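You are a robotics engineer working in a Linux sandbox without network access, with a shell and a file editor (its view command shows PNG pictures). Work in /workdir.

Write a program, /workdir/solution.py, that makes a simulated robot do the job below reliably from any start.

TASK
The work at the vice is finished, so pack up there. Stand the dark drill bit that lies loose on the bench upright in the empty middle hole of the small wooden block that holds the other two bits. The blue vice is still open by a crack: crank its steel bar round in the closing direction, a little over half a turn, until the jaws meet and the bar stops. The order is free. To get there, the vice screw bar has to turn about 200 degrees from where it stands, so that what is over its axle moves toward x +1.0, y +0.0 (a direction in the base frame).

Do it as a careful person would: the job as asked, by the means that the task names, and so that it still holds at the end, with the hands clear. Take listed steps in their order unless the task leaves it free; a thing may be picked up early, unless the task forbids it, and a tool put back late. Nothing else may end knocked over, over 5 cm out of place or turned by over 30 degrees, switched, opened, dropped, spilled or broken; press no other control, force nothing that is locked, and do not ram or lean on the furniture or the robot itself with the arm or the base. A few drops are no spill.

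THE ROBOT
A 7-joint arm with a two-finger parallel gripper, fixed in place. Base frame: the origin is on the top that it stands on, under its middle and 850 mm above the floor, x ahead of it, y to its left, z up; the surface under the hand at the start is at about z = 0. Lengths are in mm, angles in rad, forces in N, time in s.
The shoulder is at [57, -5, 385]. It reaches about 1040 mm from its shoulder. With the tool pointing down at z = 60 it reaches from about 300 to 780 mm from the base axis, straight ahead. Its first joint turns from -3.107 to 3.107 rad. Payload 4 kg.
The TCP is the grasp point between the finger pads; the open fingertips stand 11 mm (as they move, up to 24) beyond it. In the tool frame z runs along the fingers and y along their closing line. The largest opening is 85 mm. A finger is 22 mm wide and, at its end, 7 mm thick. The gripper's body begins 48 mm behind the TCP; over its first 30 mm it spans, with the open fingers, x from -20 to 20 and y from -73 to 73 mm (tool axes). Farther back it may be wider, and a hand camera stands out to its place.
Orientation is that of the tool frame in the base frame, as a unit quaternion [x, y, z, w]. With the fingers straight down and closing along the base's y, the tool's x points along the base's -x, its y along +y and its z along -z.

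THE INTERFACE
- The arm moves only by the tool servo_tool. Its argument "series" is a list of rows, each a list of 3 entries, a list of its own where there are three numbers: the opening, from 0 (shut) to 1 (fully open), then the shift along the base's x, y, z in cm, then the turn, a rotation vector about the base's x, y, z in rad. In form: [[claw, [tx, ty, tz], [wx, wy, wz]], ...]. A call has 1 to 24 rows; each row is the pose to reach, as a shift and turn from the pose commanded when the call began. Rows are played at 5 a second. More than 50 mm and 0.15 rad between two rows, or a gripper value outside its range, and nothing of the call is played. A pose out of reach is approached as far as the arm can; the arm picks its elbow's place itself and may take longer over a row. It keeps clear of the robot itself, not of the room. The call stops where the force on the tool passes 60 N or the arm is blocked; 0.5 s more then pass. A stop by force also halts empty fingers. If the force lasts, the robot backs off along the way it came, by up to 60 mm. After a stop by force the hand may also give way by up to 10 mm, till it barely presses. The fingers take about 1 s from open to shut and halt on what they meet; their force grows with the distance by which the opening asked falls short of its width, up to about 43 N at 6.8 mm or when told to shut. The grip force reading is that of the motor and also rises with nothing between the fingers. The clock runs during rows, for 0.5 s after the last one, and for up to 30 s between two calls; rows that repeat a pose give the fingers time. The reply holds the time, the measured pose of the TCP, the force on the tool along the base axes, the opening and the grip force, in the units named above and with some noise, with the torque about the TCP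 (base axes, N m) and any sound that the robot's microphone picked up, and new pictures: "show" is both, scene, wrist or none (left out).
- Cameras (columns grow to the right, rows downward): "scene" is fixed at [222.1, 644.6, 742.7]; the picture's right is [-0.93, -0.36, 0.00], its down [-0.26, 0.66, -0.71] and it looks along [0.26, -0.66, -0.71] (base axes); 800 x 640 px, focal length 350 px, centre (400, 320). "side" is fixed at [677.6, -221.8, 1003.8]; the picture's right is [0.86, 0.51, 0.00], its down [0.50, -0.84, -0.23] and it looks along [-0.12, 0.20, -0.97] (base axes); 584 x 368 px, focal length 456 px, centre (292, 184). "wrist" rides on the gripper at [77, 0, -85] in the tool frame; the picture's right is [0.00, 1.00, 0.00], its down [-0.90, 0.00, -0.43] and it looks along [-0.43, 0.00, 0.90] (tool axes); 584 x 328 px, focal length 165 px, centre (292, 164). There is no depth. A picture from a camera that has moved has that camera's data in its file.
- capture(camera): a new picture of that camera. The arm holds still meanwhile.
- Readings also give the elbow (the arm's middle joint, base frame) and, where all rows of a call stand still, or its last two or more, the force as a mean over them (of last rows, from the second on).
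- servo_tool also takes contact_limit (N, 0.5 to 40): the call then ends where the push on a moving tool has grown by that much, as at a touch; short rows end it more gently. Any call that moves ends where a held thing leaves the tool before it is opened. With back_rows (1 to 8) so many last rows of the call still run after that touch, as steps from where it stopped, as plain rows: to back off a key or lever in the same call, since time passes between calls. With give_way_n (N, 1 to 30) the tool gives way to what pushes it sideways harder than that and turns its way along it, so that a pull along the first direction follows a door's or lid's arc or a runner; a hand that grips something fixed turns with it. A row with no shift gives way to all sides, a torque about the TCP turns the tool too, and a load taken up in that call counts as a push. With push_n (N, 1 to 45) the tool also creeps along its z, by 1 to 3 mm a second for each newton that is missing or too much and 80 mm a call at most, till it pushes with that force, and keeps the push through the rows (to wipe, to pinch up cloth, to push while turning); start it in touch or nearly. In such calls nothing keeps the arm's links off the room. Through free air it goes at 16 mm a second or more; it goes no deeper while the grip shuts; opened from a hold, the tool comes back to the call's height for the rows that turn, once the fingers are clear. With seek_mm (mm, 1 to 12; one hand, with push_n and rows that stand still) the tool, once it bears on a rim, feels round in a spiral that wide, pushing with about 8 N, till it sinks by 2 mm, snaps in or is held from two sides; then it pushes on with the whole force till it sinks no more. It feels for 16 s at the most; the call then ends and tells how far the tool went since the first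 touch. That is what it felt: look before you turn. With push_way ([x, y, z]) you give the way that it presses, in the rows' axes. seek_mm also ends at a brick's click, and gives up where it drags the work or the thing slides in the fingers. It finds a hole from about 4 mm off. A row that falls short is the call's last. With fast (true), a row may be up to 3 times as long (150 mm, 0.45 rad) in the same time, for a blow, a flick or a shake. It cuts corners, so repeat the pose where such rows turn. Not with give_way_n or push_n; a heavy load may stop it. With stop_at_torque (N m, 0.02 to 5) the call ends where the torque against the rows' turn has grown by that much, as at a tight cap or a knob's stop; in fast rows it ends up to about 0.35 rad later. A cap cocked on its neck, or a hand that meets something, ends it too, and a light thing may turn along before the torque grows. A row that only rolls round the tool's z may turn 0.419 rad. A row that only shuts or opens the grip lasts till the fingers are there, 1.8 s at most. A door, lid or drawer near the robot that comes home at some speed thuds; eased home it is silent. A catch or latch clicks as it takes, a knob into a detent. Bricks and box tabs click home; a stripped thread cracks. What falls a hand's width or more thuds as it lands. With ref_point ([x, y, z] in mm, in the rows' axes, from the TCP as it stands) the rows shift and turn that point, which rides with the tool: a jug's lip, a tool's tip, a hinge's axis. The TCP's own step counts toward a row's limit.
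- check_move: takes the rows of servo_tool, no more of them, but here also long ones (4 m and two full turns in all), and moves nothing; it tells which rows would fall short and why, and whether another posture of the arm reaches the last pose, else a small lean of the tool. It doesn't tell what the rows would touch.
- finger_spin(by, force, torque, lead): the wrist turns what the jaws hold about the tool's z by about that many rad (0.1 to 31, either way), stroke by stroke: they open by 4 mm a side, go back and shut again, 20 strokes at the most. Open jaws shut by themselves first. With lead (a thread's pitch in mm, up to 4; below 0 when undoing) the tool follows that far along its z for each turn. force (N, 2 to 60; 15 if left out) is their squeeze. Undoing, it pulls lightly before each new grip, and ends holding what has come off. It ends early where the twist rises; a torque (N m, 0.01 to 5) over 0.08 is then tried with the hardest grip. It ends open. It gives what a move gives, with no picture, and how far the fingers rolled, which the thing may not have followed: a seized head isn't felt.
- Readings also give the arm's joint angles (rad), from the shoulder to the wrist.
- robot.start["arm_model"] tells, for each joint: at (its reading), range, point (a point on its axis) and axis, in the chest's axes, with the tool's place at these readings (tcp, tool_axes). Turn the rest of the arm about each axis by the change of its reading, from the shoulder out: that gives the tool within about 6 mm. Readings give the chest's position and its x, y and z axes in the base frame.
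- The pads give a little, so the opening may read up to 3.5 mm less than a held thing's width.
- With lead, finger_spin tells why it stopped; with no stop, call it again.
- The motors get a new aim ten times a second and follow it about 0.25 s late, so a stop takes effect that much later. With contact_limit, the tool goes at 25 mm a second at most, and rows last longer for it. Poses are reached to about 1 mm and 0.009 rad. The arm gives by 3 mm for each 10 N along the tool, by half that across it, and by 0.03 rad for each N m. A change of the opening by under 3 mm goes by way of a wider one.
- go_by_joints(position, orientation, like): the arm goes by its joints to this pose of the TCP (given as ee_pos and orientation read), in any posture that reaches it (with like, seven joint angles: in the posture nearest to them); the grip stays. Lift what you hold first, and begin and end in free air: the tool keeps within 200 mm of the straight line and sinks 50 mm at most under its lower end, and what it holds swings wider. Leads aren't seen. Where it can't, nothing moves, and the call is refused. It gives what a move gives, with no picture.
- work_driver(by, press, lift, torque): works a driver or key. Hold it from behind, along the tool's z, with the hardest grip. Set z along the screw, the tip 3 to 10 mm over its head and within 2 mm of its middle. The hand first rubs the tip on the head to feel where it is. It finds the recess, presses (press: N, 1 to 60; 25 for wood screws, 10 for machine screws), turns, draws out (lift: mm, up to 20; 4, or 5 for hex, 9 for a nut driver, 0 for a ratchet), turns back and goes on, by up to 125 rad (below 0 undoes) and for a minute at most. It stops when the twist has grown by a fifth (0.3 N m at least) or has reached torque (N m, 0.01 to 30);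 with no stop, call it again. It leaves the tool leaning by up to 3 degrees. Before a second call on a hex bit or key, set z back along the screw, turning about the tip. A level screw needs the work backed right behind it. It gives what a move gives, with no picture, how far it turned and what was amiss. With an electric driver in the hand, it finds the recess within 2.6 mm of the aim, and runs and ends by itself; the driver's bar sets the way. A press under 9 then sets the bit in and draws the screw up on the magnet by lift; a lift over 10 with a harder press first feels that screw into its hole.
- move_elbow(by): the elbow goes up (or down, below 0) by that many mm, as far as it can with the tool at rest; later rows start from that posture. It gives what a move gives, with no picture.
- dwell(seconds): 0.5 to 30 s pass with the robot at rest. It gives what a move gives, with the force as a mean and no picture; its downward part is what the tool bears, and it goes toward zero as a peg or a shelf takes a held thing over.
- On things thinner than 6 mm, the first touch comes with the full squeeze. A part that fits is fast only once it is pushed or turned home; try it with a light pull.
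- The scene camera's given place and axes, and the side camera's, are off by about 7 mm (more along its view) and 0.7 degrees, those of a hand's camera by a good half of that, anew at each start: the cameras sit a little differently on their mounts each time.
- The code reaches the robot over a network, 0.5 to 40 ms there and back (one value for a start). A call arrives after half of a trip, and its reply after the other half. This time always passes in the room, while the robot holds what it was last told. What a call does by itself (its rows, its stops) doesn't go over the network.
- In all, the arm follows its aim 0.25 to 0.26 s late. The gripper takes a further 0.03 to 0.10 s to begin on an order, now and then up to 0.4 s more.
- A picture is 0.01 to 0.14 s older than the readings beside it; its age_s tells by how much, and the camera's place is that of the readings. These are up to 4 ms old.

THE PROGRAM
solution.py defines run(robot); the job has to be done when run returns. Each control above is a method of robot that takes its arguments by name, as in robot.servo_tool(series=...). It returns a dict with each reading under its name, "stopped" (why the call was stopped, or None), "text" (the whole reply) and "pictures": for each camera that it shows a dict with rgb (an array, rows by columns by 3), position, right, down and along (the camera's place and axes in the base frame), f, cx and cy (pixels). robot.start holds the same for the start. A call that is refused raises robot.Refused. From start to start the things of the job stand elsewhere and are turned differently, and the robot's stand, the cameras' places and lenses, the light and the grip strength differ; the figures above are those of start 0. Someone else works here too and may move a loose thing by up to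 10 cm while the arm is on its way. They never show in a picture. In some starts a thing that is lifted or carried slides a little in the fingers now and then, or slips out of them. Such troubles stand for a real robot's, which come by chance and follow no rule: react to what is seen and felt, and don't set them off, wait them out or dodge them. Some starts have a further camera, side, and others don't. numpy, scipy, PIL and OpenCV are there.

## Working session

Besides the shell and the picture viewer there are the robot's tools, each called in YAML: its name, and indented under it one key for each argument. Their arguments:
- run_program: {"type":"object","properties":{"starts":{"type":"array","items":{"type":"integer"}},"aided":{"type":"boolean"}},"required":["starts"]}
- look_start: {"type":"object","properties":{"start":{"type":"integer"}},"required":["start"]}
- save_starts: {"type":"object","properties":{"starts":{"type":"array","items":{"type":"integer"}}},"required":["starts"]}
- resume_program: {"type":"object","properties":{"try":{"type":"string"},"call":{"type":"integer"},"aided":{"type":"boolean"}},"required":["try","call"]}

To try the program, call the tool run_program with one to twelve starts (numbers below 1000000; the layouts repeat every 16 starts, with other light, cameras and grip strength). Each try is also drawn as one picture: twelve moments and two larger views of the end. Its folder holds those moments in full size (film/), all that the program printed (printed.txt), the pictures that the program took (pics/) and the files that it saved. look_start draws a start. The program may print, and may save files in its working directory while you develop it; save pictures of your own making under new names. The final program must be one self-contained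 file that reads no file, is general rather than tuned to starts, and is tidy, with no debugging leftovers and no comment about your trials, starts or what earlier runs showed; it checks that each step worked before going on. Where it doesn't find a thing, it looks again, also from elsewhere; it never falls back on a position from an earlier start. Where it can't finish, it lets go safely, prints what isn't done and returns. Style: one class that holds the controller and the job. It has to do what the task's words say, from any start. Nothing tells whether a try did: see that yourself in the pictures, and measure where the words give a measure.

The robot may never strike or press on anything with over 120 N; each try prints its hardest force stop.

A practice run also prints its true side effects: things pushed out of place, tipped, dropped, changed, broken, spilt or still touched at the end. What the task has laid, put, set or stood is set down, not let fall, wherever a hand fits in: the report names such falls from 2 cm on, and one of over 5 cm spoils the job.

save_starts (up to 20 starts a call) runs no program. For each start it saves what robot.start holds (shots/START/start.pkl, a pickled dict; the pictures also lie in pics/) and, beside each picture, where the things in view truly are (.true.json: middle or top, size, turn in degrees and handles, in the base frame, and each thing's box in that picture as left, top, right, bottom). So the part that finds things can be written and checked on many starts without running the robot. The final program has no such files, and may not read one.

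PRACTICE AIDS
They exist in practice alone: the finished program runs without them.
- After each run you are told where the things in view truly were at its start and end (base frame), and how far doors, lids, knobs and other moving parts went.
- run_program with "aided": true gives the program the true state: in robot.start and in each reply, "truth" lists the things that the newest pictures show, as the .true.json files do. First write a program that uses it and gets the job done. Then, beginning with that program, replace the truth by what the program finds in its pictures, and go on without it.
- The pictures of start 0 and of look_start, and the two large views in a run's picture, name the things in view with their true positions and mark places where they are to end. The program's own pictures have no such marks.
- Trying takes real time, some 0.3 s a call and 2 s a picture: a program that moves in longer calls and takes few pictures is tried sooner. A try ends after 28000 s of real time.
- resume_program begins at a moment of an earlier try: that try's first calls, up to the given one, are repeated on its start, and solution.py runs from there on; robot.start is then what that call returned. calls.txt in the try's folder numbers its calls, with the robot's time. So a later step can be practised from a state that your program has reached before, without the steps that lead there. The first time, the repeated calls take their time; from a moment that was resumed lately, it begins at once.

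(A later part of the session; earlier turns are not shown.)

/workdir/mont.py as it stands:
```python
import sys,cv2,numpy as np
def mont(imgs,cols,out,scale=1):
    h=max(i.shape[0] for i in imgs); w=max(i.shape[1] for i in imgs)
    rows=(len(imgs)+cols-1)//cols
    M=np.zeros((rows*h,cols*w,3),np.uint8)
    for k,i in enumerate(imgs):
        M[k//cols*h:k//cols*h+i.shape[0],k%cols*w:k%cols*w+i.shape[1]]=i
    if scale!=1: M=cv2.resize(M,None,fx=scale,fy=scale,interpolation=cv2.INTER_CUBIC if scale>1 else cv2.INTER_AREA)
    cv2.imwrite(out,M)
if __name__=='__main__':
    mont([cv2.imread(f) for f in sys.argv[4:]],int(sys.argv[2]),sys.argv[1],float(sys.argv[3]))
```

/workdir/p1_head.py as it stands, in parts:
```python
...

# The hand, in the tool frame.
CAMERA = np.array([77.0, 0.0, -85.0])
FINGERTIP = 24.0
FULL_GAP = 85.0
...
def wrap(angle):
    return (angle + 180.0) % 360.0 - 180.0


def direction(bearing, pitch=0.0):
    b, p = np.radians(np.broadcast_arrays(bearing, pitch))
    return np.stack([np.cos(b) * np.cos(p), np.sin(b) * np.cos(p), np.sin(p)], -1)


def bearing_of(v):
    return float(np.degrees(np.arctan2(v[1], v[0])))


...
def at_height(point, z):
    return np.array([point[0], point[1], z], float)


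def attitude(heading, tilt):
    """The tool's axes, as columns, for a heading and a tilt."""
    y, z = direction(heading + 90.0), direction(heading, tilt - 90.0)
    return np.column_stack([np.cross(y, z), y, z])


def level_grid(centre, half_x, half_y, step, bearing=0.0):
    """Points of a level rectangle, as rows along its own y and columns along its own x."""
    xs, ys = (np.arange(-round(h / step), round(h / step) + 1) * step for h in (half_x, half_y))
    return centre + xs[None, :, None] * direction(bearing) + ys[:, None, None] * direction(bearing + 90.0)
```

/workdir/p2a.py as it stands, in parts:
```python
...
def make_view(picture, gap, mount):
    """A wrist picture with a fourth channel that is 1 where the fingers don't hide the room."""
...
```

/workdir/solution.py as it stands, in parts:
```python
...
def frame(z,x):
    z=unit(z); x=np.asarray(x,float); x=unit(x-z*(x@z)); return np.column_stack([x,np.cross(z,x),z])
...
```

View /workdir/v/a.png

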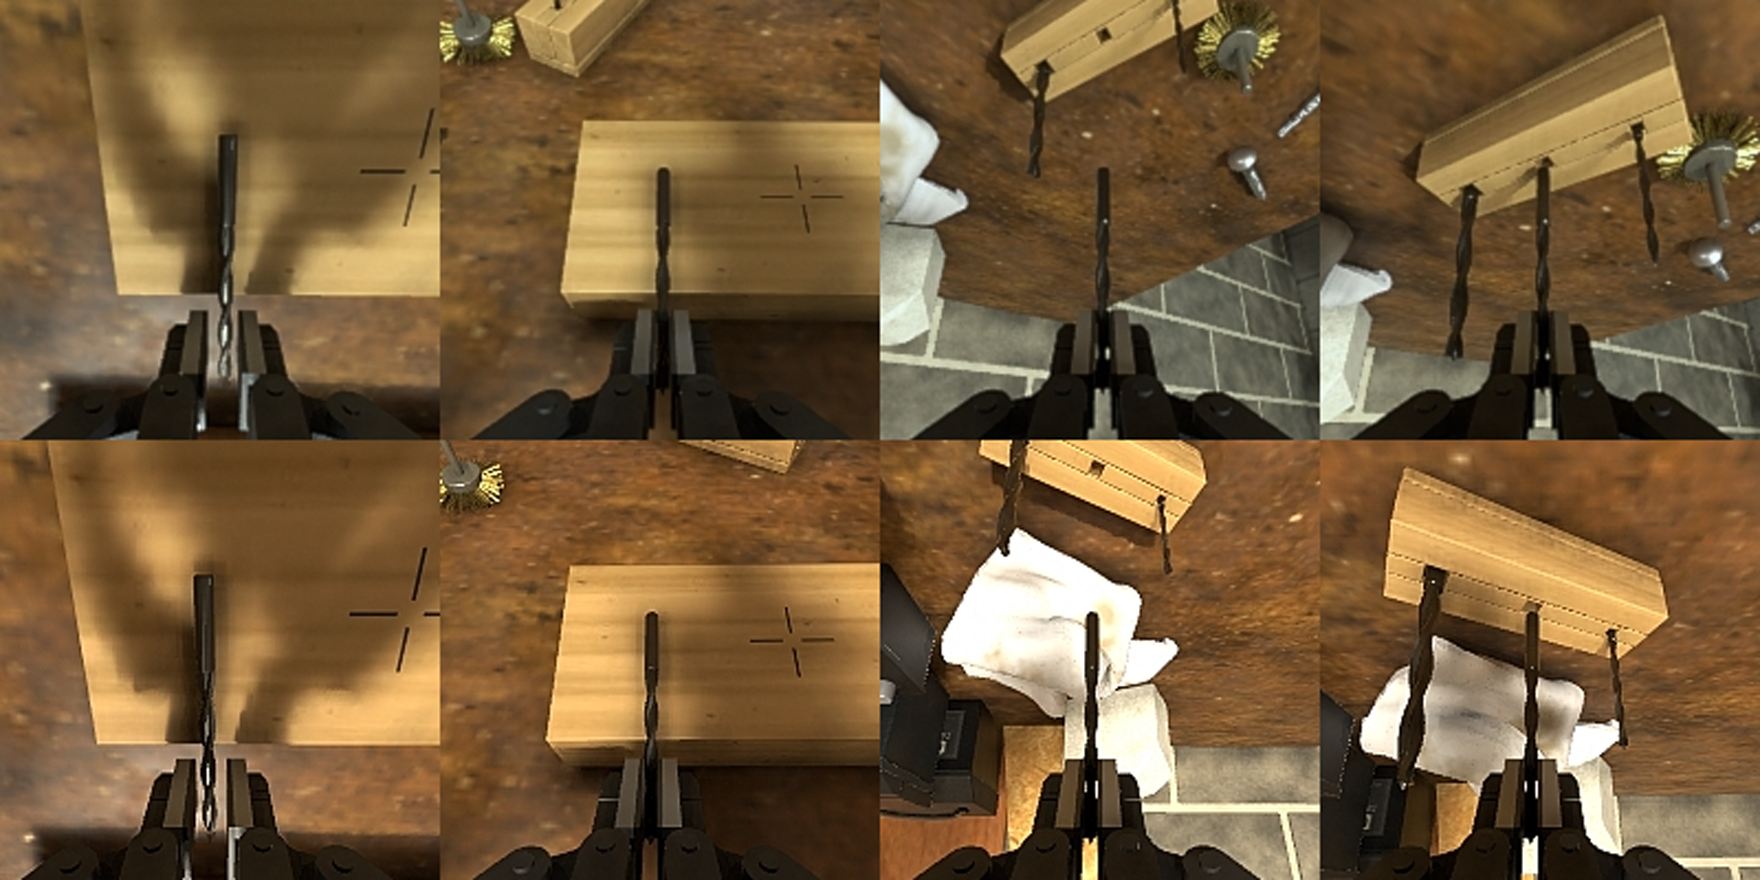

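View /workdir/v/b.png

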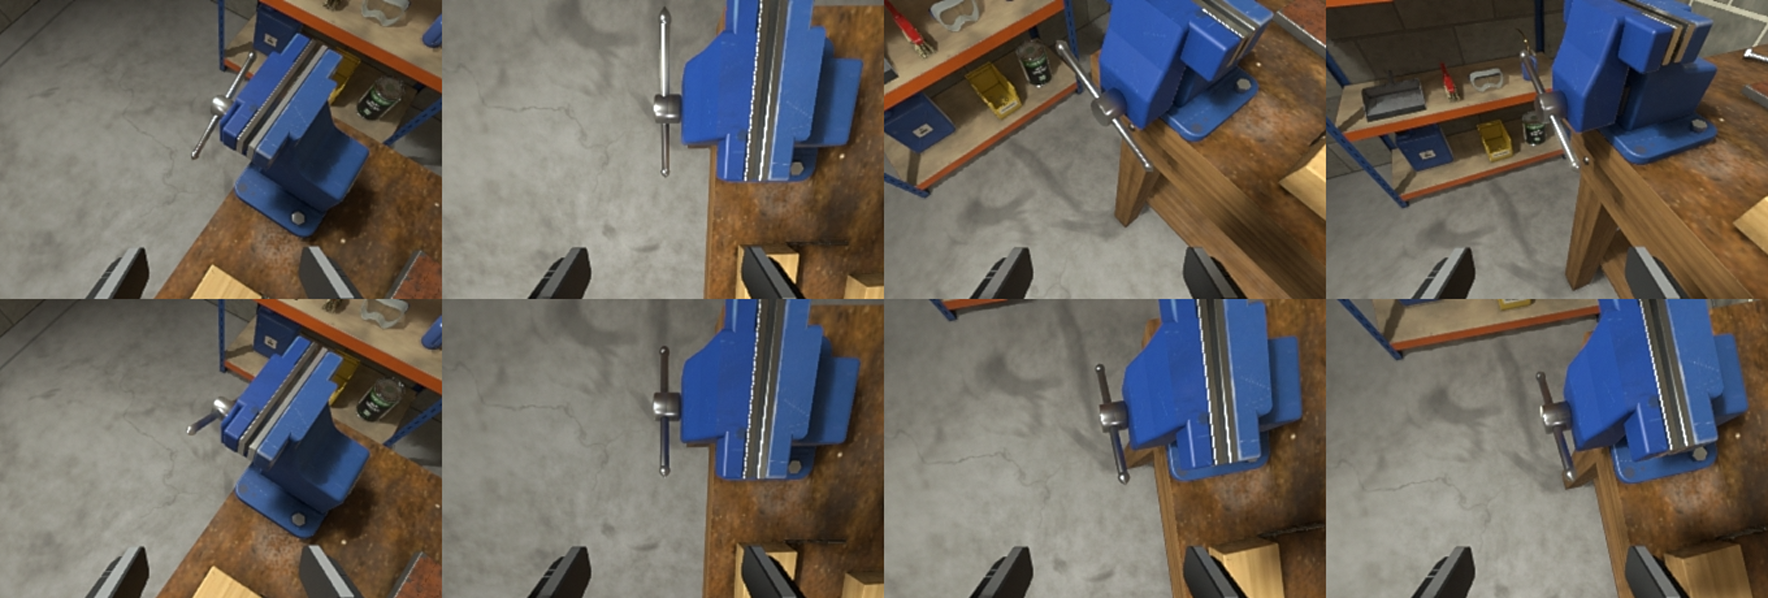

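```bash
cd /workdir && df -h . | tail -1 && cat > p3a.py <<'E'

# ---------------------------------------------------------------- the robot and its job

class Setback(Exception):
    """A step didn't work as it should."""


class PackUp:
    def __init__(self, robot):
        self.robot = robot
        self.state = robot.start
        self.opening = 1.0
        self.mount = np.zeros(6)
        self.terrain = self.block = self.offcut = self.bit = self.vice = None

    # ------------------------------------------------------------ readings

    @property
    def pos(self):
        return np.array(self.state["ee_pos"], float)

    @property
    def axes(self):
        return Rotation.from_quat(self.state["orientation"]).as_matrix()

    @property
    def gap(self):
        return self.state["finger_gap"]

    def pose_of(self, point=TCP):
        """The measured pose of a point that rides with the tool."""
        heading = bearing_of(self.axes[:, 1]) - 90.0
        tilt = np.degrees(np.arctan2(self.axes[:, 2] @ direction(heading), -self.axes[2, 2]))
        return make_pose(self.pos + self.axes @ point, heading, tilt)

    # ------------------------------------------------------------ motion

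    def rows(self, poses):
        return [[self.opening, ((pose[:3] - self.pos) / 10.0).tolist(),
                 Rotation.from_matrix(attitude(*pose[3:]) @ self.axes.T).as_rotvec().tolist()] for pose in poses]

    def follow(self, poses, **options):
        """Take the TCP through closely spaced poses, and tell whether it got to the last."""
        for part in np.array_split(poses, -(-len(poses) // 16)):
            self.state = self.robot.servo_tool(series=self.rows(part), **options)
            if self.state["stopped"] or np.linalg.norm(self.pos - part[-1, :3]) > 6.0:
                return False
        return True

    def move(self, *goals, point=TCP, step=45.0, **options):
        """Take a point of the tool straight from goal to goal."""
        return self.follow(path([self.pose_of(point), *goals], point, step), **options)

    def reaches(self, *goals, point=TCP):
        poses = path([self.pose_of(point), *goals], point)
        some = poses[np.unique(np.linspace(0, len(poses) - 1, 24).astype(int))]
        return "every row is in reach" in self.robot.check_move(series=self.rows(some))["text"]

    def set_opening(self, gap):
        self.opening = gap / FULL_GAP
        self.state = self.robot.servo_tool(series=[[self.opening, [0, 0, 0], [0, 0, 0]]] * 2)

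    def rise(self, z):
        if self.pos[2] < z - 3.0:
            pose = self.pose_of()
            self.move(np.r_[pose[:2], z, pose[3:]])

    def unwind(self, pose):
        """Go to a pose high over the bench by the joints, into a posture with room to all sides."""
        self.rise(SAFE_HEIGHT + 60.0)
        azimuth = bearing_of(pose)
        like = [np.radians(azimuth), 0.8, 0.0, 1.3, 0.0, 1.1, np.radians(pose[3] - azimuth - 180.0)]
        self.state = self.robot.go_by_joints(
            position=pose[:3].tolist(), orientation=Rotation.from_matrix(attitude(*pose[3:])).as_quat().tolist(),
            like=[float(angle) for angle in like])

    # ------------------------------------------------------------ looking

    def look(self):
        self.state = self.robot.servo_tool(series=[[self.opening, [0, 0, 0], [0, 0, 0]]], show="wrist")
        return make_view(self.state["pictures"]["wrist"], self.gap, self.mount)

    def look_from(self, camera_poses):
        views = []
        for pose in camera_poses:
            self.move(pose, point=CAMERA)
            views.append(self.look())
        return views
E
python3 - <<'E'
s=open('/workdir/p1_head.py').read()
s=s.replace('''# The hand, in the tool frame.
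CAMERA''','''SAFE_HEIGHT = 200.0
BENCH = (np.array([620.0, -220.0, 0.0]), 380.0, 460.0)

# The hand, in the tool frame.
TCP = np.zeros(3)
CAMERA''')
s=s.replace('''def level_grid(''','''def make_pose(position, heading, tilt=0.0):
    """Position, heading and tilt; of the headings a turn apart, the one in the wrist's range."""
    azimuth = bearing_of(position)
    return np.r_[position, azimuth + (heading - azimuth) % 360.0, tilt]


def tcp_pose(pose, point):
    """The TCP's pose when a point that rides with the tool has the given one."""
    return np.r_[pose[:3] - attitude(*pose[3:]) @ point, pose[3:]]


def path(corners, point=TCP, step=45.0):
    """Closely spaced poses of the TCP that take a point of the tool straight from pose to pose."""
    poses = []
    for start, goal in zip(corners, corners[1:]):
        turn = np.linalg.norm(goal[3:] - start[3:])
        way = np.linalg.norm(goal[:3] - start[:3])
        count = int(max(way / step, (way + np.radians(turn) * np.linalg.norm(point)) / 45.0, turn / 7.0)) + 1
        poses += [tcp_pose(pose, point) for pose in np.linspace(start, goal, count + 1)[1:]]
    return np.array(poses)


def level_grid(''')
open('/workdir/p1_head.py','w').write(s)
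E
cat > wrap.py <<'E'


# ======== dev wrapper
import pickle as _pickle, traceback as _tb, time as _time
def _pack(r):
    r=dict(r)
    if r.get('pictures'):
        r['pictures']={k:dict(p,rgb=cv2.imencode('.png',np.asarray(p['rgb']))[1]) for k,p in r['pictures'].items() if k=='wrist'}
    return r
class _Logged:
    def __init__(s,robot):
        s.robot=robot; s.start=robot.start; s.Refused=robot.Refused; s.log=[('start',{},_pack(robot.start))]
    def __getattr__(s,name):
        def call(**kw):
            try: r=getattr(s.robot,name)(**kw)
            except s.Refused as e:
                s.log.append((name,kw,{'refused':str(e)})); note('REFUSED',name,str(e)[:200]); raise
            s.log.append((name,kw,_pack(r))); return r
        return call
_notes=[]
def note(*a): _notes.append(' '.join(str(np.round(x,2)) if isinstance(x,(np.ndarray,float)) else str(x) for x in a))
_run=run
def run(robot):
    r=_Logged(robot)
    try: _run(r)
    except Exception: print(_tb.format_exc()[-700:])
    finally:
        _pickle.dump(r.log,open('log.pkl','wb')); open('notes.txt','w').write('\n'.join(_notes)+'\n')
E
cat > rl.py <<'E'
import pickle,cv2,glob,numpy as np
def load(run):
    if not run.startswith('runs/'): run=sorted(glob.glob(f'runs/{run}'))[-1]
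    L=pickle.load(open(run+'/log.pkl','rb'))
    for n,kw,r in L:
        for p in (r.get('pictures') or {}).values(): p['rgb']=cv2.imdecode(p['rgb'],1)
    return L
def things(r):
    t=r.get('truth') or []
    if isinstance(t,dict): t=t.get('things',t)
    return {x['name']:x for x in t}
def shots(L): return [r for n,kw,r in L[1:] if r.get('pictures')]
class Refused(Exception): pass
class End(BaseException): pass
class Replay:
    Refused=Refused
    def __init__(s,L): s.L=L; s.start=L[0][2]; s.i=0
    def __getattr__(s,name):
        def call(**kw):
            s.i+=1
            if s.i>=len(s.L) or s.L[s.i][0]!=name: raise End(f'diverged at {s.i}')
            r=s.L[s.i][2]
            if 'refused' in r: raise Refused(r['refused'])
            return r
        return call
E
cat > e9.py <<'E'

SURVEY = [(540, -480, 340, 90, -8), (540, -330, 340, 90, -8), (540, -180, 340, 90, -8), (540, -30, 340, 90, -8),
          (600, 130, 340, 90, -8), (700, 170, 330, 170, -25), (680, -20, 330, 180, -15), (700, -200, 320, 220, -8), (660, -380, 320, 240, -12)]
def run(robot):
    j=PackUp(robot)
    P=[np.array(p,float) for p in SURVEY]
    j.unwind(tcp_pose(P[0],CAMERA))
    for p in P:
        note(j.reaches(p,point=CAMERA), j.move(p,point=CAMERA), j.state['joint angles'], j.pose_of(CAMERA)); j.look()
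    import rl_things
E
sed -i '/import rl_things/d' e9.py
cat >> e9.py <<'E'
    T={}
    for n,kw,r in robot.log:
        t=r.get('truth') or []
        if isinstance(t,dict): t=t.get('things',t)
        T.update({x['name']:x for x in t})
    note(robot.check_move(series=[[1,[90,0,0],[0,0,0]]]))
    def aim(cam,tgt,heading):
        d=np.array(tgt)-cam
        return make_pose(cam,heading,np.degrees(np.arctan2(d@direction(heading),-d[2])))
    def looks(tgt,offs,heading):
        for o in offs:
            p=aim(tgt+o,tgt,heading); note(j.reaches(p,point=CAMERA), j.move(p,point=CAMERA), j.state['joint angles'], j.pose_of(CAMERA)); j.look()
    blk=np.array(T['bit block slot']['top'])*[1,1,0]+[0,0,30]
    looks(blk,[(-50,50,250),(50,50,250)],270)
    j.move(make_pose([600,-200,220],180,0))
    b=np.array(T['medium drill bit']['centre'])
    j.move(make_pose(at_height(b,200),90,0))
    looks(b,[(-50,-30,190),(50,-30,190)],90)
    j.rise(200)
    hub=np.array(T['vice screw bar']['handles'][0])
    looks(hub,[(-110,-50,260),(-50,10,260),(-130,90,230)],180)
E
cat p1_head.py p2a.py p3a.py e9.py wrap.py > solution.py; python3 -c "import solution"
```

```text
/dev/vda        252G  1.7G   80G   3% /
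```

run_program:
  starts: [16,19]
  aided: true

```text
start 16: the program ran to its end; ended at 62 s after 54 calls; force stops 0; side effects: none; picture: runs/011_start16/film.png
truly, at the start (base frame, mm): medium drill bit middle [651.0, -28.0, 3.0], turned 180.0 degrees; bit block slot top [574.0, -346.0, 7.0], turned 117.0 degrees; vice screw bar middle [830.0, 198.0, 46.0], turned to 200.0 degrees (shut 0.0, open 200.0); timber batten middle [520.0, 50.0, 20.0], turned -178.0 degrees; marked pine block middle [500.0, -140.0, 18.0], turned -176.0 degrees; vice jaw middle [830.0, 124.0, 70.0], slid to 3.3 (shut 0.0, open 80.0); rusty steel plate middle [760.0, -160.0, 6.0], turned 175.0 degrees; thick drill bit middle [555.0, -308.0, 61.0], turned 117.0 degrees; wire wheel middle [700.0, -280.0, 25.0], turned -180.0 degrees; eye bolt middle [785.0, -265.0, 4.0], turned -75.0 degrees; drill bit block middle [574.0, -346.0, 15.0], turned 117.0 degrees; cardboard box lid middle [265.0, -248.0, 76.0], turned -175.0 degrees; thin drill bit middle [593.0, -384.0, 49.0], turned 117.0 degrees
truly, at the end (base frame, mm): medium drill bit middle [651.0, -28.0, 3.0], turned 180.0 degrees; bit block slot top [574.0, -346.0, 7.0], turned 117.0 degrees; vice screw bar middle [830.0, 198.0, 46.0], turned to 200.0 degrees (shut 0.0, open 200.0); vice jaw middle [830.0, 124.0, 70.0], slid to 3.3 (shut 0.0, open 80.0); timber batten middle [520.0, 50.0, 20.0], turned -178.0 degrees
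truly, parts that move: vice screw bar turns from 0 (shut) to 200 (open) degrees: 200 at the start, 200 to 200 on the way, 200 at the end; vice jaw slides from 0 (shut) to 80 (open) mm: 3.3 at the start, 3.3 to 3.3 on the way, 3.3 at the end

start 19: the program ran to its end; ended at 58 s after 53 calls; force stops 0; side effects: none; picture: runs/011_start19/film.png
truly, at the start (base frame, mm): medium drill bit middle [601.0, -28.0, 3.0], turned 180.0 degrees; bit block slot top [467.0, -305.0, 7.0], turned -14.0 degrees; vice screw bar middle [780.0, 198.0, 46.0], turned to 200.0 degrees (shut 0.0, open 200.0); thick drill bit middle [508.0, -315.0, 61.0], turned -14.0 degrees; cardboard box lid middle [215.0, -248.0, 76.0], turned -175.0 degrees; drill bit block middle [467.0, -305.0, 15.0], turned -14.0 degrees; marked pine block middle [450.0, -140.0, 18.0], turned -176.0 degrees; sealed battery middle [197.0, -492.0, 48.0], turned -179.0 degrees; white rag middle [436.0, -551.0, 22.0], its own corners [[548.0, -547.0, 3.0], [453.0, -629.0, 4.0], [314.0, -619.0, 3.0], [401.0, -438.0, 3.0]], 31% lying open; wire wheel middle [650.0, -280.0, 25.0], turned 180.0 degrees; drill chuck middle [40.0, -254.0, 36.0], turned to 0.0 degrees (shut 0.0, open 360.0)
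truly, at the end (base frame, mm): medium drill bit middle [601.0, -28.0, 3.0], turned 180.0 degrees; bit block slot top [467.0, -305.0, 7.0], turned -14.0 degrees; vice screw bar middle [780.0, 198.0, 46.0], turned to 200.0 degrees (shut 0.0, open 200.0); vice jaw middle [780.0, 123.0, 70.0], slid to 3.3 (shut 0.0, open 80.0); timber batten middle [470.0, 50.0, 20.0], turned -178.0 degrees
truly, parts that move: vice screw bar turns from 0 (shut) to 200 (open) degrees: 200 at the start, 200 to 200 on the way, 200 at the end; drill chuck turns from 0 (shut) to 360 (open) degrees: 0 at the start, 0 to 0 on the way, 0 at the end; vice jaw slides from 0 (shut) to 80 (open) mm: 3.3 at the start, 3.3 to 3.3 on the way, 3.3 at the end
```

```bash
cd /workdir && cat runs/011_start16/notes.txt; cut -c1-110 runs/011_start19/notes.txt | grep -v "^True True"; python3 - <<'E'
from rl import *
from mont import mont
exec(open('p1_head.py').read()+open('p2a.py').read())
L=load('011_start19')
ims=[]
for r in shots(L):
    v=make_view(r['pictures']['wrist'],r['finger_gap'],np.zeros(6))
    im=v.image[...,:3].copy(); im[...,1]+=60*(1-v.image[...,3]); ims.append(im.clip(0,255)[...,::-1].astype('uint8'))
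mont(ims,4,'v/a.png',0.8)
E
```

```text
True True [-0.623, 0.836, 0.084, 1.107, 0.052, 1.108, -0.915] [ 539.64 -479.56  341.6    90.01   -8.28]
True True [-0.367, 0.665, 0.117, 1.457, 0.066, 0.962, -1.154] [ 539.14 -329.24  340.41   89.93   -8.11]
True True [-0.084, 0.585, 0.106, 1.618, 0.101, 0.92, -1.461] [ 541.   -180.54  339.21   89.92   -8.11]
True True [0.229, 0.583, 0.115, 1.621, 0.094, 0.96, -1.759] [539.5  -31.84 339.21  89.92  -8.11]
True True [0.457, 0.803, 0.084, 1.182, 0.075, 1.22, -1.998] [599.28 131.16 339.88  89.9   -8.35]
True True [0.335, 0.723, -0.099, 1.541, 0.564, 0.579, -1.002] [700.22 172.26 330.43 170.12 -24.92]
True True [-0.328, 0.672, -0.447, 1.625, 0.436, 0.672, -0.309] [678.8  -21.58 330.57 180.03 -14.93]
True True [-0.749, 1.004, -0.738, 1.049, 0.522, 1.197, 0.834] [ 698.49 -199.51  321.25  220.36   -8.06]
False False [-0.735, 1.379, -0.775, 0.044, 0.56, 1.758, 1.707] [ 662.77 -374.69  320.67  239.39  -12.02]
{'stopped': None, 'text': 'would fall short: row 1 (row 1: joint 4 at its end (1 is at the shoulder); short by 897.0 mm and 0.0 rad; no clear posture reaches the last pose from here)', 'would fall short': 'row 1 (row 1: joint 4 at its end (1 is at the shoulder); short by 897.0 mm and 0.0 rad; no clear posture reaches the last pose from here)', 'truth': [{'name': 'medium drill bit', 'centre': [651.0, -28.0, 3.0], 'size': [6.0, 6.0, 94.0], 'yaw': 180.0, 'tilt': 90, 'foot_top_z': [-1.0, 7.0]}, {'name': 'bit block slot', 'top': [574.0, -346.0, 7.0], 'size': [7.0, 7.0], 'yaw': 117.0}, {'name': 'vice screw bar', 'centre': [830.0, 198.0, 46.0], 'handles': [[830.0, 200.0, 46.0]], 'moves': 'turns', 'axis': [0.0, -1.0, 0.0], 'pivot': [830.0, 182.0, 46.0], 'now': 200.0, 'shut_open': [0.0, 200.0]}, {'name': 'thick drill bit', 'centre': [555.0, -308.0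, 61.0], 'size': [8.0, 8.0, 106.0], 'yaw': 117.0, 'tilt': 0, 'foot_top_z': [8.0, 114.0]}, {'name': 'drill bit block', 'centre': [574.0, -346.0, 15.0], 'size': [120.0, 40.0, 30.0], 'yaw': 117.0, 'tilt': 0, 'foot_top_z': [0.0, 30.0]}, {'name': 'wire wheel', 'centre': [700.0, -280.0, 25.0], 'size': [50.0, 50.0, 49.0], 'yaw': -180.0, 'tilt': 180, 'foot_top_z': [0.0, 49.0]}, {'name': 'white rag', 'centre': [486.0, -551.0, 22.0], 'corners': [[578.0, -617.0, 5.0], [607.0, -552.0, 13.0], [459.0, -412.0, 11.0], [364.0, -618.0, 3.0]], 'top_z': 69.0, 'own_corners': [[598.0, -547.0, 3.0], [503.0, -629.0, 4.0], [364.0, -618.0, 3.0], [451.0, -438.0, 3.0]], 'lies_open': 0.31}, {'name': 'coach bolt', 'centre': [820.0, -350.0, 12.0], 'size': [85.0, 24.0, 24.0], 'yaw': -20.0, 'tilt': 0, 'foot_top_z': [0.0, 24.0]}, {'name': 'eye bolt', 'centre': [785.0, -265.0, 4.0], 'size': [85.0, 32.0, 8.0], 'yaw': -75.0, 'tilt': 0, 'foot_top_z': [0.0, 8.0]}, {'name': 'polystyrene block', 'centre': [552.0, -704.0, 67.0], 'size': [130.0, 75.0, 133.0], 'yaw': -157.0, 'tilt': 0, 'foot_top_z': [0.0, 133.0]}, {'name': 'rusty steel plate', 'centre': [760.0, -160.0, 6.0], 'size': [120.0, 70.0, 12.0], 'yaw': 175.0, 'tilt': 0, 'foot_top_z': [0.0, 12.0]}, {'name': 'marked pine block', 'centre': [500.0, -140.0, 18.0], 'size': [200.0, 90.0, 35.0], 'yaw': -176.0, 'tilt': 0, 'foot_top_z': [0.0, 35.0]}, {'name': 'bolt', 'centre': [890.0, -260.0, 9.0], 'size': [58.0, 20.0, 17.0], 'yaw': -152.0, 'tilt': 0, 'foot_top_z': [0.0, 17.0]}, {'name': 'sealed battery', 'centre': [247.0, -492.0, 48.0], 'size': [222.0, 96.0, 96.0], 'yaw': -179.0, 'tilt': 0, 'foot_top_z': [0.0, 96.0]}, {'name': 'cardboard box lid', 'centre': [265.0, -248.0, 76.0], 'size': [258.0, 219.0, 80.0], 'yaw': -175.0, 'tilt': 17, 'foot_top_z': [0.0, 152.0]}],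 'pictures': {}}
True True [-0.977, 0.922, -0.737, 1.314, 0.846, 1.114, 1.658] [ 523.1  -294.97  279.57  270.     11.36]
True True [-0.766, 1.096, -0.696, 0.866, 0.822, 1.306, 1.763] [ 623.03 -299.36  279.19  269.91   11.28]
True True [-0.155, 0.887, -0.215, 1.503, 0.017, 0.761, -1.56] [600.31 -57.35 195.16  90.29   8.84]
True True [-0.106, 1.094, -0.18, 1.011, 0.002, 1.058, -1.546] [701.11 -60.45 190.2   90.21   9.  ]
True True [0.117, 0.785, -0.304, 1.527, 0.665, 0.557, -0.812] [720.35 152.79 306.4  179.93 -22.96]
True True [0.164, 1.005, -0.435, 0.967, 0.496, 1.08, -0.579] [779.93 210.26 305.29 180.22 -10.67]
True True [0.51, 0.88, -0.073, 1.471, 0.763, 0.456, -1.185] [701.68 288.39 275.36 179.95 -29.18]
{'stopped': None, 'text': 'would fall short: row 1 (row 1: joint 4 at its end (1 is at the shoulder); short by
```

View /workdir/v/a.png

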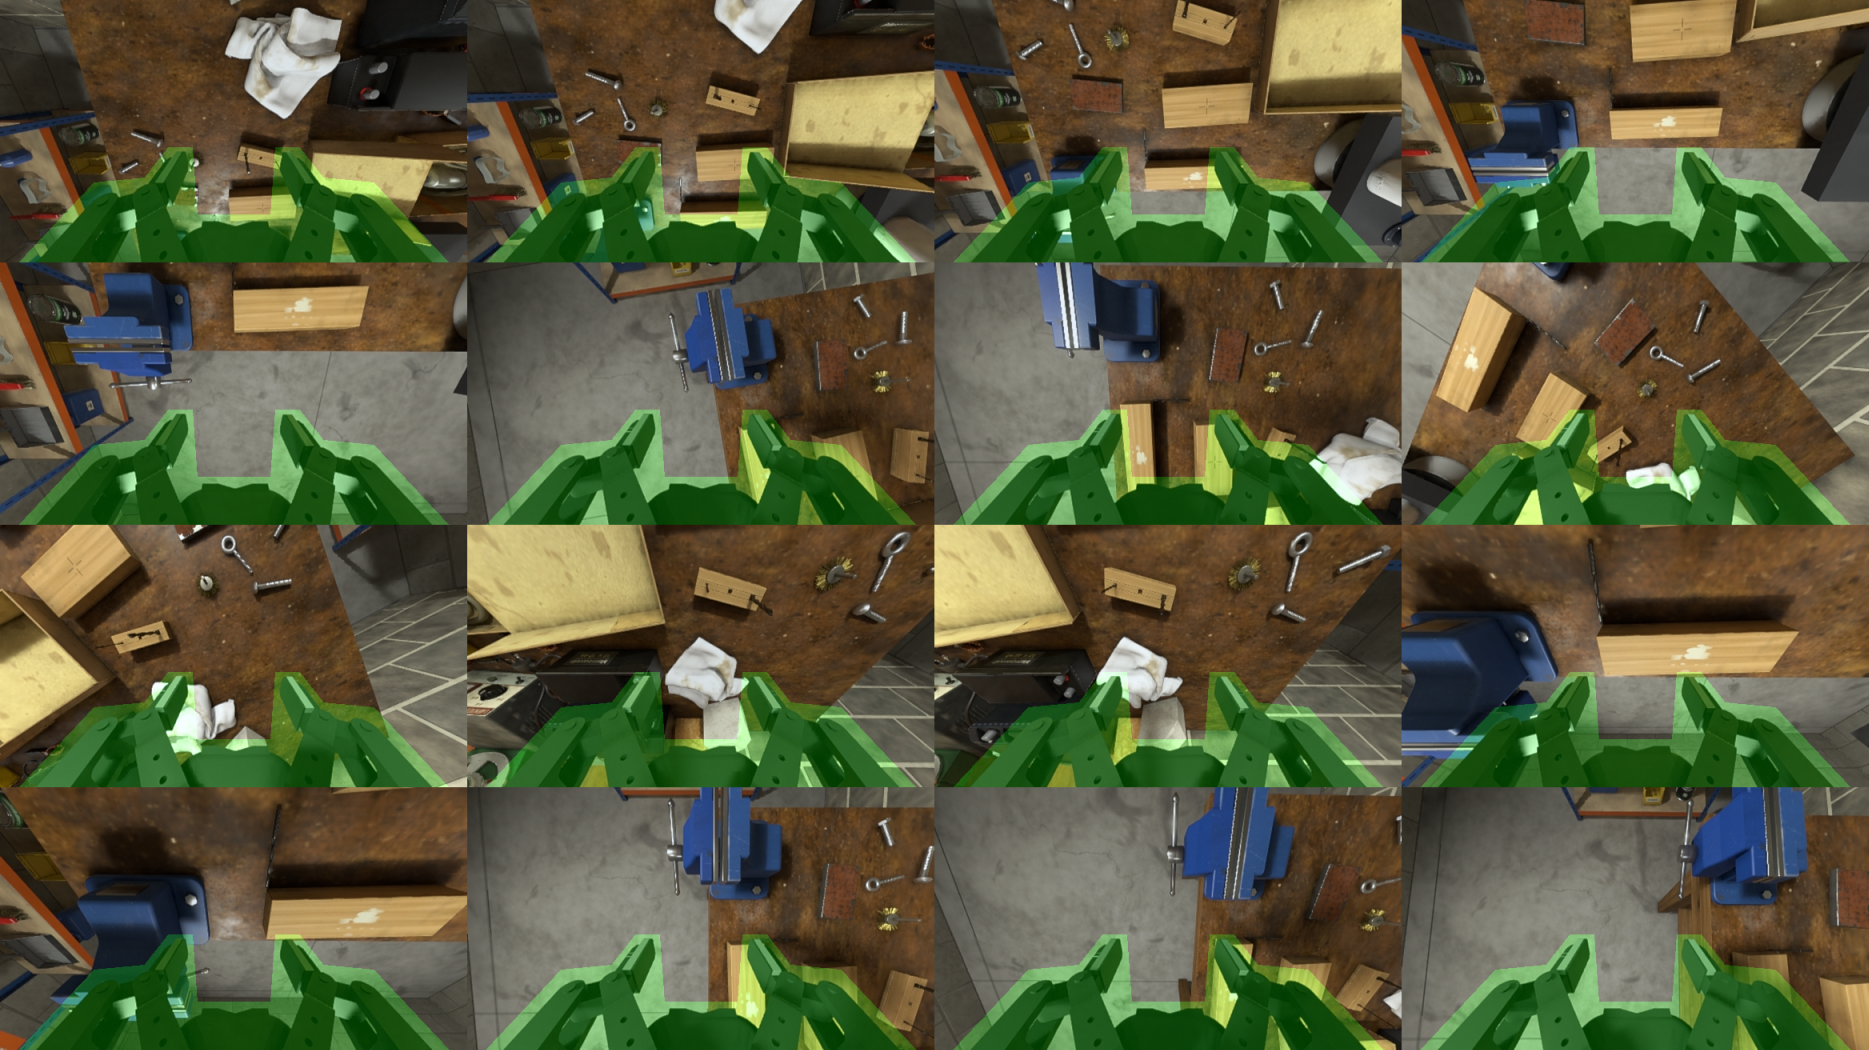

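```bash
cd /workdir && sed -i 's/(660, -380, 320, 240, -12)/(620, -380, 320, 230, -15)/; /note(robot.check_move/d; s/np.degrees(np.arctan2(d@direction(heading),-d\[2\])))/np.degrees(np.arctan2(d@direction(heading),-d[2]))-8)/' e9.py && cat p1_head.py p2a.py p3a.py e9.py wrap.py > solution.py; python3 -c "import solution"
```

```text
(no output)
```

run_program:
  starts: [17,18,20,21,22,23,25,27,29,30]
  aided: true

```text
start 17: the program ran to its end; ended at 49 s after 52 calls; force stops 0; side effects: none; picture: runs/012_start17/film.png
truly, at the start (base frame, mm): medium drill bit middle [651.0, -28.0, 3.0], turned 180.0 degrees; bit block slot top [533.0, -261.0, 7.0], turned 141.0 degrees; vice screw bar middle [830.0, 198.0, 46.0], turned to 200.0 degrees (shut 0.0, open 200.0); thick drill bit middle [500.0, -235.0, 61.0], turned 141.0 degrees; marked pine block middle [500.0, -140.0, 18.0], turned -176.0 degrees; drill bit block middle [533.0, -261.0, 15.0], turned 141.0 degrees; cardboard box lid middle [265.0, -248.0, 76.0], turned -175.0 degrees; timber batten middle [520.0, 50.0, 20.0], turned -178.0 degrees; wire wheel middle [700.0, -280.0, 25.0], turned 180.0 degrees; rusty steel plate middle [760.0, -160.0, 6.0], turned 175.0 degrees
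truly, at the end (base frame, mm): medium drill bit middle [651.0, -28.0, 3.0], turned 180.0 degrees; bit block slot top [533.0, -261.0, 7.0], turned 141.0 degrees; vice screw bar middle [830.0, 198.0, 46.0], turned to 200.0 degrees (shut 0.0, open 200.0); vice jaw middle [830.0, 123.0, 70.0], slid to 3.3 (shut 0.0, open 80.0); timber batten middle [520.0, 50.0, 20.0], turned -178.0 degrees
truly, parts that move: vice screw bar turns from 0 (shut) to 200 (open) degrees: 200 at the start, 200 to 200 on the way, 200 at the end; vice jaw slides from 0 (shut) to 80 (open) mm: 3.3 at the start, 3.3 to 3.3 on the way, 3.3 at the end; drill chuck turns from 0 (shut) to 360 (open) degrees: 0 at the start, 0 to 0 on the way, 0 at the end

start 18: the program ran to its end; ended at 59 s after 52 calls; force stops 0; side effects: none; picture: runs/012_start18/film.png
truly, at the start (base frame, mm): medium drill bit middle [651.0, -28.0, 3.0], turned 180.0 degrees; bit block slot top [689.0, -494.0, 7.0], turned 8.0 degrees; vice screw bar middle [830.0, 198.0, 46.0], turned to 200.0 degrees (shut 0.0, open 200.0); timber batten middle [520.0, 50.0, 20.0], turned -178.0 degrees
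truly, at the end (base frame, mm): medium drill bit middle [651.0, -28.0, 3.0], turned 180.0 degrees; bit block slot top [689.0, -494.0, 7.0], turned 8.0 degrees; vice screw bar middle [830.0, 198.0, 46.0], turned to 200.0 degrees (shut 0.0, open 200.0); vice jaw middle [830.0, 124.0, 70.0], slid to 3.3 (shut 0.0, open 80.0); timber batten middle [520.0, 50.0, 20.0], turned -178.0 degrees
truly, parts that move: vice screw bar turns from 0 (shut) to 200 (open) degrees: 200 at the start, 200 to 200 on the way, 200 at the end; vice jaw slides from 0 (shut) to 80 (open) mm: 3.3 at the start, 3.3 to 3.3 on the way, 3.3 at the end

start 20: the program ran to its end; ended at 60 s after 52 calls; force stops 0; side effects: none; picture: runs/012_start20/film.png
truly, at the start (base frame, mm): medium drill bit middle [651.0, -28.0, 3.0], turned 180.0 degrees; bit block slot top [488.0, -264.0, 7.0], turned -164.0 degrees; vice screw bar middle [830.0, 198.0, 46.0], turned to 200.0 degrees (shut 0.0, open 200.0); timber batten middle [520.0, 50.0, 20.0], turned -178.0 degrees; marked pine block middle [500.0, -140.0, 18.0], turned -176.0 degrees; thin drill bit middle [528.0, -253.0, 49.0], turned -164.0 degrees; thick drill bit middle [447.0, -276.0, 61.0], turned -164.0 degrees; vice jaw middle [830.0, 123.0, 70.0], slid to 3.3 (shut 0.0, open 80.0); drill bit block middle [488.0, -264.0, 15.0], turned -164.0 degrees; rusty steel plate middle [760.0, -160.0, 6.0], turned 175.0 degrees; wire wheel middle [700.0, -280.0, 25.0], turned 180.0 degrees; cardboard box lid middle [265.0, -248.0, 76.0], turned -175.0 degrees; eye bolt middle [785.0, -265.0, 4.0], turned -75.0 degrees
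truly, at the end (base frame, mm): medium drill bit middle [651.0, -28.0, 3.0], turned 180.0 degrees; bit block slot top [488.0, -264.0, 7.0], turned -164.0 degrees; vice screw bar middle [830.0, 198.0, 46.0], turned to 200.0 degrees (shut 0.0, open 200.0); vice jaw middle [830.0, 123.0, 70.0], slid to 3.3 (shut 0.0, open 80.0); timber batten middle [520.0, 50.0, 20.0], turned -178.0 degrees
truly, parts that move: vice screw bar turns from 0 (shut) to 200 (open) degrees: 200 at the start, 200 to 200 on the way, 200 at the end; vice jaw slides from 0 (shut) to 80 (open) mm: 3.3 at the start, 3.3 to 3.3 on the way, 3.3 at the end; drill chuck turns from 0 (shut) to 360 (open) degrees: 0 at the start, 0 to 0 on the way, 0 at the end

start 21: the program ran to its end; ended at 52 s after 52 calls; force stops 0; side effects: none; picture: runs/012_start21/film.png
truly, at the start (base frame, mm): medium drill bit middle [651.0, -28.0, 3.0], turned 180.0 degrees; bit block slot top [618.0, -313.0, 7.0], turned -115.0 degrees; vice screw bar middle [830.0, 198.0, 46.0], turned to 200.0 degrees (shut 0.0, open 200.0); marked pine block middle [500.0, -140.0, 18.0], turned -176.0 degrees; cardboard box lid middle [265.0, -248.0, 76.0], turned -175.0 degrees; thick drill bit middle [600.0, -351.0, 61.0], turned -115.0 degrees; drill bit block middle [618.0, -313.0, 15.0], turned -115.0 degrees; timber batten middle [520.0, 50.0, 20.0], turned -178.0 degrees; wire wheel middle [700.0, -280.0, 25.0], turned 180.0 degrees; rusty steel plate middle [760.0, -160.0, 6.0], turned 175.0 degrees; sealed battery middle [247.0, -492.0, 48.0], turned -179.0 degrees; white rag middle [486.0, -551.0, 22.0], its own corners [[598.0, -547.0, 3.0], [503.0, -629.0, 4.0], [364.0, -619.0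, 3.0], [451.0, -438.0, 3.0]], 31% lying open; eye bolt middle [785.0, -265.0, 4.0], turned -75.0 degrees; drill chuck middle [90.0, -254.0, 36.0], turned to 0.0 degrees (shut 0.0, open 360.0); drill plug middle [92.0, -193.0, 21.0], turned 32.0 degrees
truly, at the end (base frame, mm): medium drill bit middle [651.0, -28.0, 3.0], turned 180.0 degrees; bit block slot top [618.0, -313.0, 7.0], turned -115.0 degrees; vice screw bar middle [830.0, 198.0, 46.0], turned to 200.0 degrees (shut 0.0, open 200.0); vice jaw middle [830.0, 123.0, 70.0], slid to 3.3 (shut 0.0, open 80.0); timber batten middle [520.0, 50.0, 20.0], turned -178.0 degrees
truly, parts that move: vice screw bar turns from 0 (shut) to 200 (open) degrees: 200 at the start, 200 to 200 on the way, 200 at the end; drill chuck turns from 0 (shut) to 360 (open) degrees: 0 at the start, 0 to 0 on the way, 0 at the end; vice jaw slides from 0 (shut) to 80 (open) mm: 3.3 at the start, 3.3 to 3.3 on the way, 3.3 at the end

start 22: the program ran to its end; ended at 57 s after 52 calls; force stops 0; side effects: none; picture: runs/012_start22/film.png
truly, at the start (base frame, mm): medium drill bit middle [601.0, -28.0, 3.0], turned 180.0 degrees; bit block slot top [437.0, -287.0, 7.0], turned 157.0 degrees; vice screw bar middle [780.0, 198.0, 46.0], turned to 200.0 degrees (shut 0.0, open 200.0); timber batten middle [470.0, 50.0, 20.0], turned -178.0 degrees; vice jaw middle [780.0, 123.0, 70.0], slid to 3.3 (shut 0.0, open 80.0); marked pine block middle [450.0, -140.0, 18.0], turned -176.0 degrees
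truly, at the end (base frame, mm): medium drill bit middle [601.0, -28.0, 3.0], turned 180.0 degrees; bit block slot top [437.0, -287.0, 7.0], turned 157.0 degrees; vice screw bar middle [780.0, 198.0, 46.0], turned to 200.0 degrees (shut 0.0, open 200.0); vice jaw middle [780.0, 123.0, 70.0], slid to 3.3 (shut 0.0, open 80.0); timber batten middle [470.0, 50.0, 20.0], turned -178.0 degrees
truly, parts that move: vice screw bar turns from 0 (shut) to 200 (open) degrees: 200 at the start, 200 to 200 on the way, 200 at the end; vice jaw slides from 0 (shut) to 80 (open) mm: 3.3 at the start, 3.3 to 3.3 on the way, 3.3 at the end; drill chuck turns from 0 (shut) to 360 (open) degrees: 0 at the start, 0 to 0 on the way, 0 at the end

start 23: the program ran to its end; ended at 53 s after 52 calls; force stops 0; side effects: none; picture: runs/012_start23/film.png
truly, at the start (base frame, mm): medium drill bit middle [601.0, -28.0, 3.0], turned 180.0 degrees; bit block slot top [612.0, -453.0, 7.0], turned -120.0 degrees; vice screw bar middle [780.0, 198.0, 46.0], turned to 200.0 degrees (shut 0.0, open 200.0); marked pine block middle [450.0, -140.0, 18.0], turned -176.0 degrees; thick drill bit middle [591.0, -490.0, 61.0], turned -120.0 degrees; cardboard box lid middle [215.0, -248.0, 76.0], turned -175.0 degrees; wire wheel middle [650.0, -280.0, 25.0], turned 180.0 degrees; drill bit block middle [612.0, -453.0, 15.0], turned -120.0 degrees; white rag middle [436.0, -551.0, 22.0], its own corners [[548.0, -547.0, 3.0], [453.0, -629.0, 4.0], [314.0, -619.0, 3.0], [401.0, -438.0, 3.0]], 31% lying open; eye bolt middle [735.0, -265.0, 4.0], turned -75.0 degrees; rusty steel plate middle [710.0, -160.0, 6.0], turned 175.0 degrees
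truly, at the end (base frame, mm): medium drill bit middle [601.0, -28.0, 3.0], turned 180.0 degrees; bit block slot top [612.0, -453.0, 7.0], turned -120.0 degrees; vice screw bar middle [780.0, 198.0, 46.0], turned to 200.0 degrees (shut 0.0, open 200.0); vice jaw middle [780.0, 123.0, 70.0], slid to 3.3 (shut 0.0, open 80.0); timber batten middle [470.0, 50.0, 20.0], turned -178.0 degrees
truly, parts that move: vice screw bar turns from 0 (shut) to 200 (open) degrees: 200 at the start, 200 to 200 on the way, 200 at the end; vice jaw slides from 0 (shut) to 80 (open) mm: 3.3 at the start, 3.3 to 3.3 on the way, 3.3 at the end

start 25: the program ran to its end; ended at 53 s after 52 calls; force stops 0; side effects: none; picture: runs/012_start25/film.png
truly, at the start (base frame, mm): medium drill bit middle [601.0, -28.0, 3.0], turned 180.0 degrees; bit block slot top [445.0, -325.0, 7.0], turned 163.0 degrees; vice screw bar middle [780.0, 198.0, 46.0], turned to 200.0 degrees (shut 0.0, open 200.0); marked pine block middle [450.0, -140.0, 18.0], turned -176.0 degrees; thin drill bit middle [485.0, -337.0, 49.0], turned 163.0 degrees; thick drill bit middle [405.0, -313.0, 61.0], turned 163.0 degrees; rusty steel plate middle [710.0, -160.0, 6.0], turned 175.0 degrees; wire wheel middle [650.0, -280.0, 25.0], turned 180.0 degrees; timber batten middle [470.0, 50.0, 20.0], turned -178.0 degrees; drill bit block middle [445.0, -325.0, 15.0], turned 163.0 degrees; eye bolt middle [735.0, -265.0, 4.0], turned -75.0 degrees; cardboard box lid middle [215.0, -248.0, 76.0], turned -175.0 degrees; coach bolt middle [770.0, -350.0, 12.0], turned -20.0 degrees; vice jaw middle [780.0, 123.0, 70.0], slid to 3.3 (shut 0.0, open 80.0); bolt middle [840.0, -260.0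, 9.0], turned -152.0 degrees
truly, at the end (base frame, mm): medium drill bit middle [601.0, -28.0, 3.0], turned 180.0 degrees; bit block slot top [445.0, -325.0, 7.0], turned 163.0 degrees; vice screw bar middle [780.0, 198.0, 46.0], turned to 200.0 degrees (shut 0.0, open 200.0); vice jaw middle [780.0, 123.0, 70.0], slid to 3.3 (shut 0.0, open 80.0); timber batten middle [470.0, 50.0, 20.0], turned -178.0 degrees
truly, parts that move: vice screw bar turns from 0 (shut) to 200 (open) degrees: 200 at the start, 200 to 200 on the way, 200 at the end; vice jaw slides from 0 (shut) to 80 (open) mm: 3.3 at the start, 3.3 to 3.3 on the way, 3.3 at the end; drill chuck turns from 0 (shut) to 360 (open) degrees: 0 at the start, 0 to 0 on the way, 0 at the end

start 27: the program ran to its end; ended at 57 s after 52 calls; force stops 0; side effects: none; picture: runs/012_start27/film.png
truly, at the start (base frame, mm): medium drill bit middle [651.0, -28.0, 3.0], turned 180.0 degrees; bit block slot top [670.0, -414.0, 7.0], turned -67.0 degrees; vice screw bar middle [830.0, 198.0, 46.0], turned to 200.0 degrees (shut 0.0, open 200.0); timber batten middle [520.0, 50.0, 20.0], turned -178.0 degrees; vice jaw middle [830.0, 123.0, 70.0], slid to 3.3 (shut 0.0, open 80.0); marked pine block middle [500.0, -140.0, 18.0], turned -176.0 degrees
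truly, at the end (base frame, mm): medium drill bit middle [651.0, -28.0, 3.0], turned 180.0 degrees; bit block slot top [670.0, -414.0, 7.0], turned -67.0 degrees; vice screw bar middle [830.0, 198.0, 46.0], turned to 200.0 degrees (shut 0.0, open 200.0); vice jaw middle [830.0, 123.0, 70.0], slid to 3.3 (shut 0.0, open 80.0); timber batten middle [520.0, 50.0, 20.0], turned -178.0 degrees
truly, parts that move: vice screw bar turns from 0 (shut) to 200 (open) degrees: 200 at the start, 200 to 200 on the way, 200 at the end; vice jaw slides from 0 (shut) to 80 (open) mm: 3.3 at the start, 3.3 to 3.3 on the way, 3.3 at the end

start 29: the program ran to its end; ended at 61 s after 53 calls; force stops 0; side effects: none; picture: runs/012_start29/film.png
truly, at the start (base frame, mm): medium drill bit middle [601.0, -28.0, 3.0], turned 180.0 degrees; bit block slot top [478.0, -276.0, 7.0], turned -83.0 degrees; vice screw bar middle [780.0, 198.0, 46.0], turned to 200.0 degrees (shut 0.0, open 200.0); timber batten middle [470.0, 50.0, 20.0], turned -178.0 degrees; vice jaw middle [780.0, 124.0, 70.0], slid to 3.3 (shut 0.0, open 80.0); marked pine block middle [450.0, -140.0, 18.0], turned -176.0 degrees; thin drill bit middle [473.0, -234.0, 49.0], turned -83.0 degrees
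truly, at the end (base frame, mm): medium drill bit middle [601.0, -28.0, 3.0], turned 180.0 degrees; bit block slot top [478.0, -276.0, 7.0], turned -83.0 degrees; vice screw bar middle [780.0, 198.0, 46.0], turned to 200.0 degrees (shut 0.0, open 200.0); vice jaw middle [780.0, 124.0, 70.0], slid to 3.3 (shut 0.0, open 80.0); timber batten middle [470.0, 50.0, 20.0], turned -178.0 degrees
truly, parts that move: vice screw bar turns from 0 (shut) to 200 (open) degrees: 200 at the start, 200 to 200 on the way, 200 at the end; vice jaw slides from 0 (shut) to 80 (open) mm: 3.3 at the start, 3.3 to 3.3 on the way, 3.3 at the end; drill chuck turns from 0 (shut) to 360 (open) degrees: 0 at the start, 0 to 0 on the way, 0 at the end

start 30: the program ran to its end; ended at 55 s after 52 calls; force stops 0; side effects: none; picture: runs/012_start30/film.png
truly, at the start (base frame, mm): medium drill bit middle [601.0, -28.0, 3.0], turned 180.0 degrees; bit block slot top [475.0, -353.0, 7.0], turned 155.0 degrees; vice screw bar middle [780.0, 198.0, 46.0], turned to 200.0 degrees (shut 0.0, open 200.0); timber batten middle [470.0, 50.0, 20.0], turned -178.0 degrees; marked pine block middle [450.0, -140.0, 18.0], turned -176.0 degrees; vice jaw middle [780.0, 124.0, 70.0], slid to 3.3 (shut 0.0, open 80.0); rusty steel plate middle [710.0, -160.0, 6.0], turned 175.0 degrees; wire wheel middle [650.0, -280.0, 25.0], turned -180.0 degrees; thick drill bit middle [437.0, -335.0, 61.0], turned 155.0 degrees; eye bolt middle [735.0, -265.0, 4.0], turned -75.0 degrees; thin drill bit middle [513.0, -371.0, 49.0], turned 155.0 degrees; drill bit block middle [475.0, -353.0, 15.0], turned 155.0 degrees
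truly, at the end (base frame, mm): medium drill bit middle [601.0, -28.0, 3.0], turned 180.0 degrees; bit block slot top [475.0, -353.0, 7.0], turned 155.0 degrees; vice screw bar middle [780.0, 198.0, 46.0], turned to 200.0 degrees (shut 0.0, open 200.0); vice jaw middle [780.0, 124.0, 70.0], slid to 3.3 (shut 0.0, open 80.0); timber batten middle [470.0, 50.0, 20.0], turned -178.0 degrees
truly, parts that move: vice screw bar turns from 0 (shut) to 200 (open) degrees: 200 at the start, 200 to 200 on the way, 200 at the end; vice jaw slides from 0 (shut) to 80 (open) mm: 3.3 at the start, 3.3 to 3.3 on the way, 3.3 at the end
```

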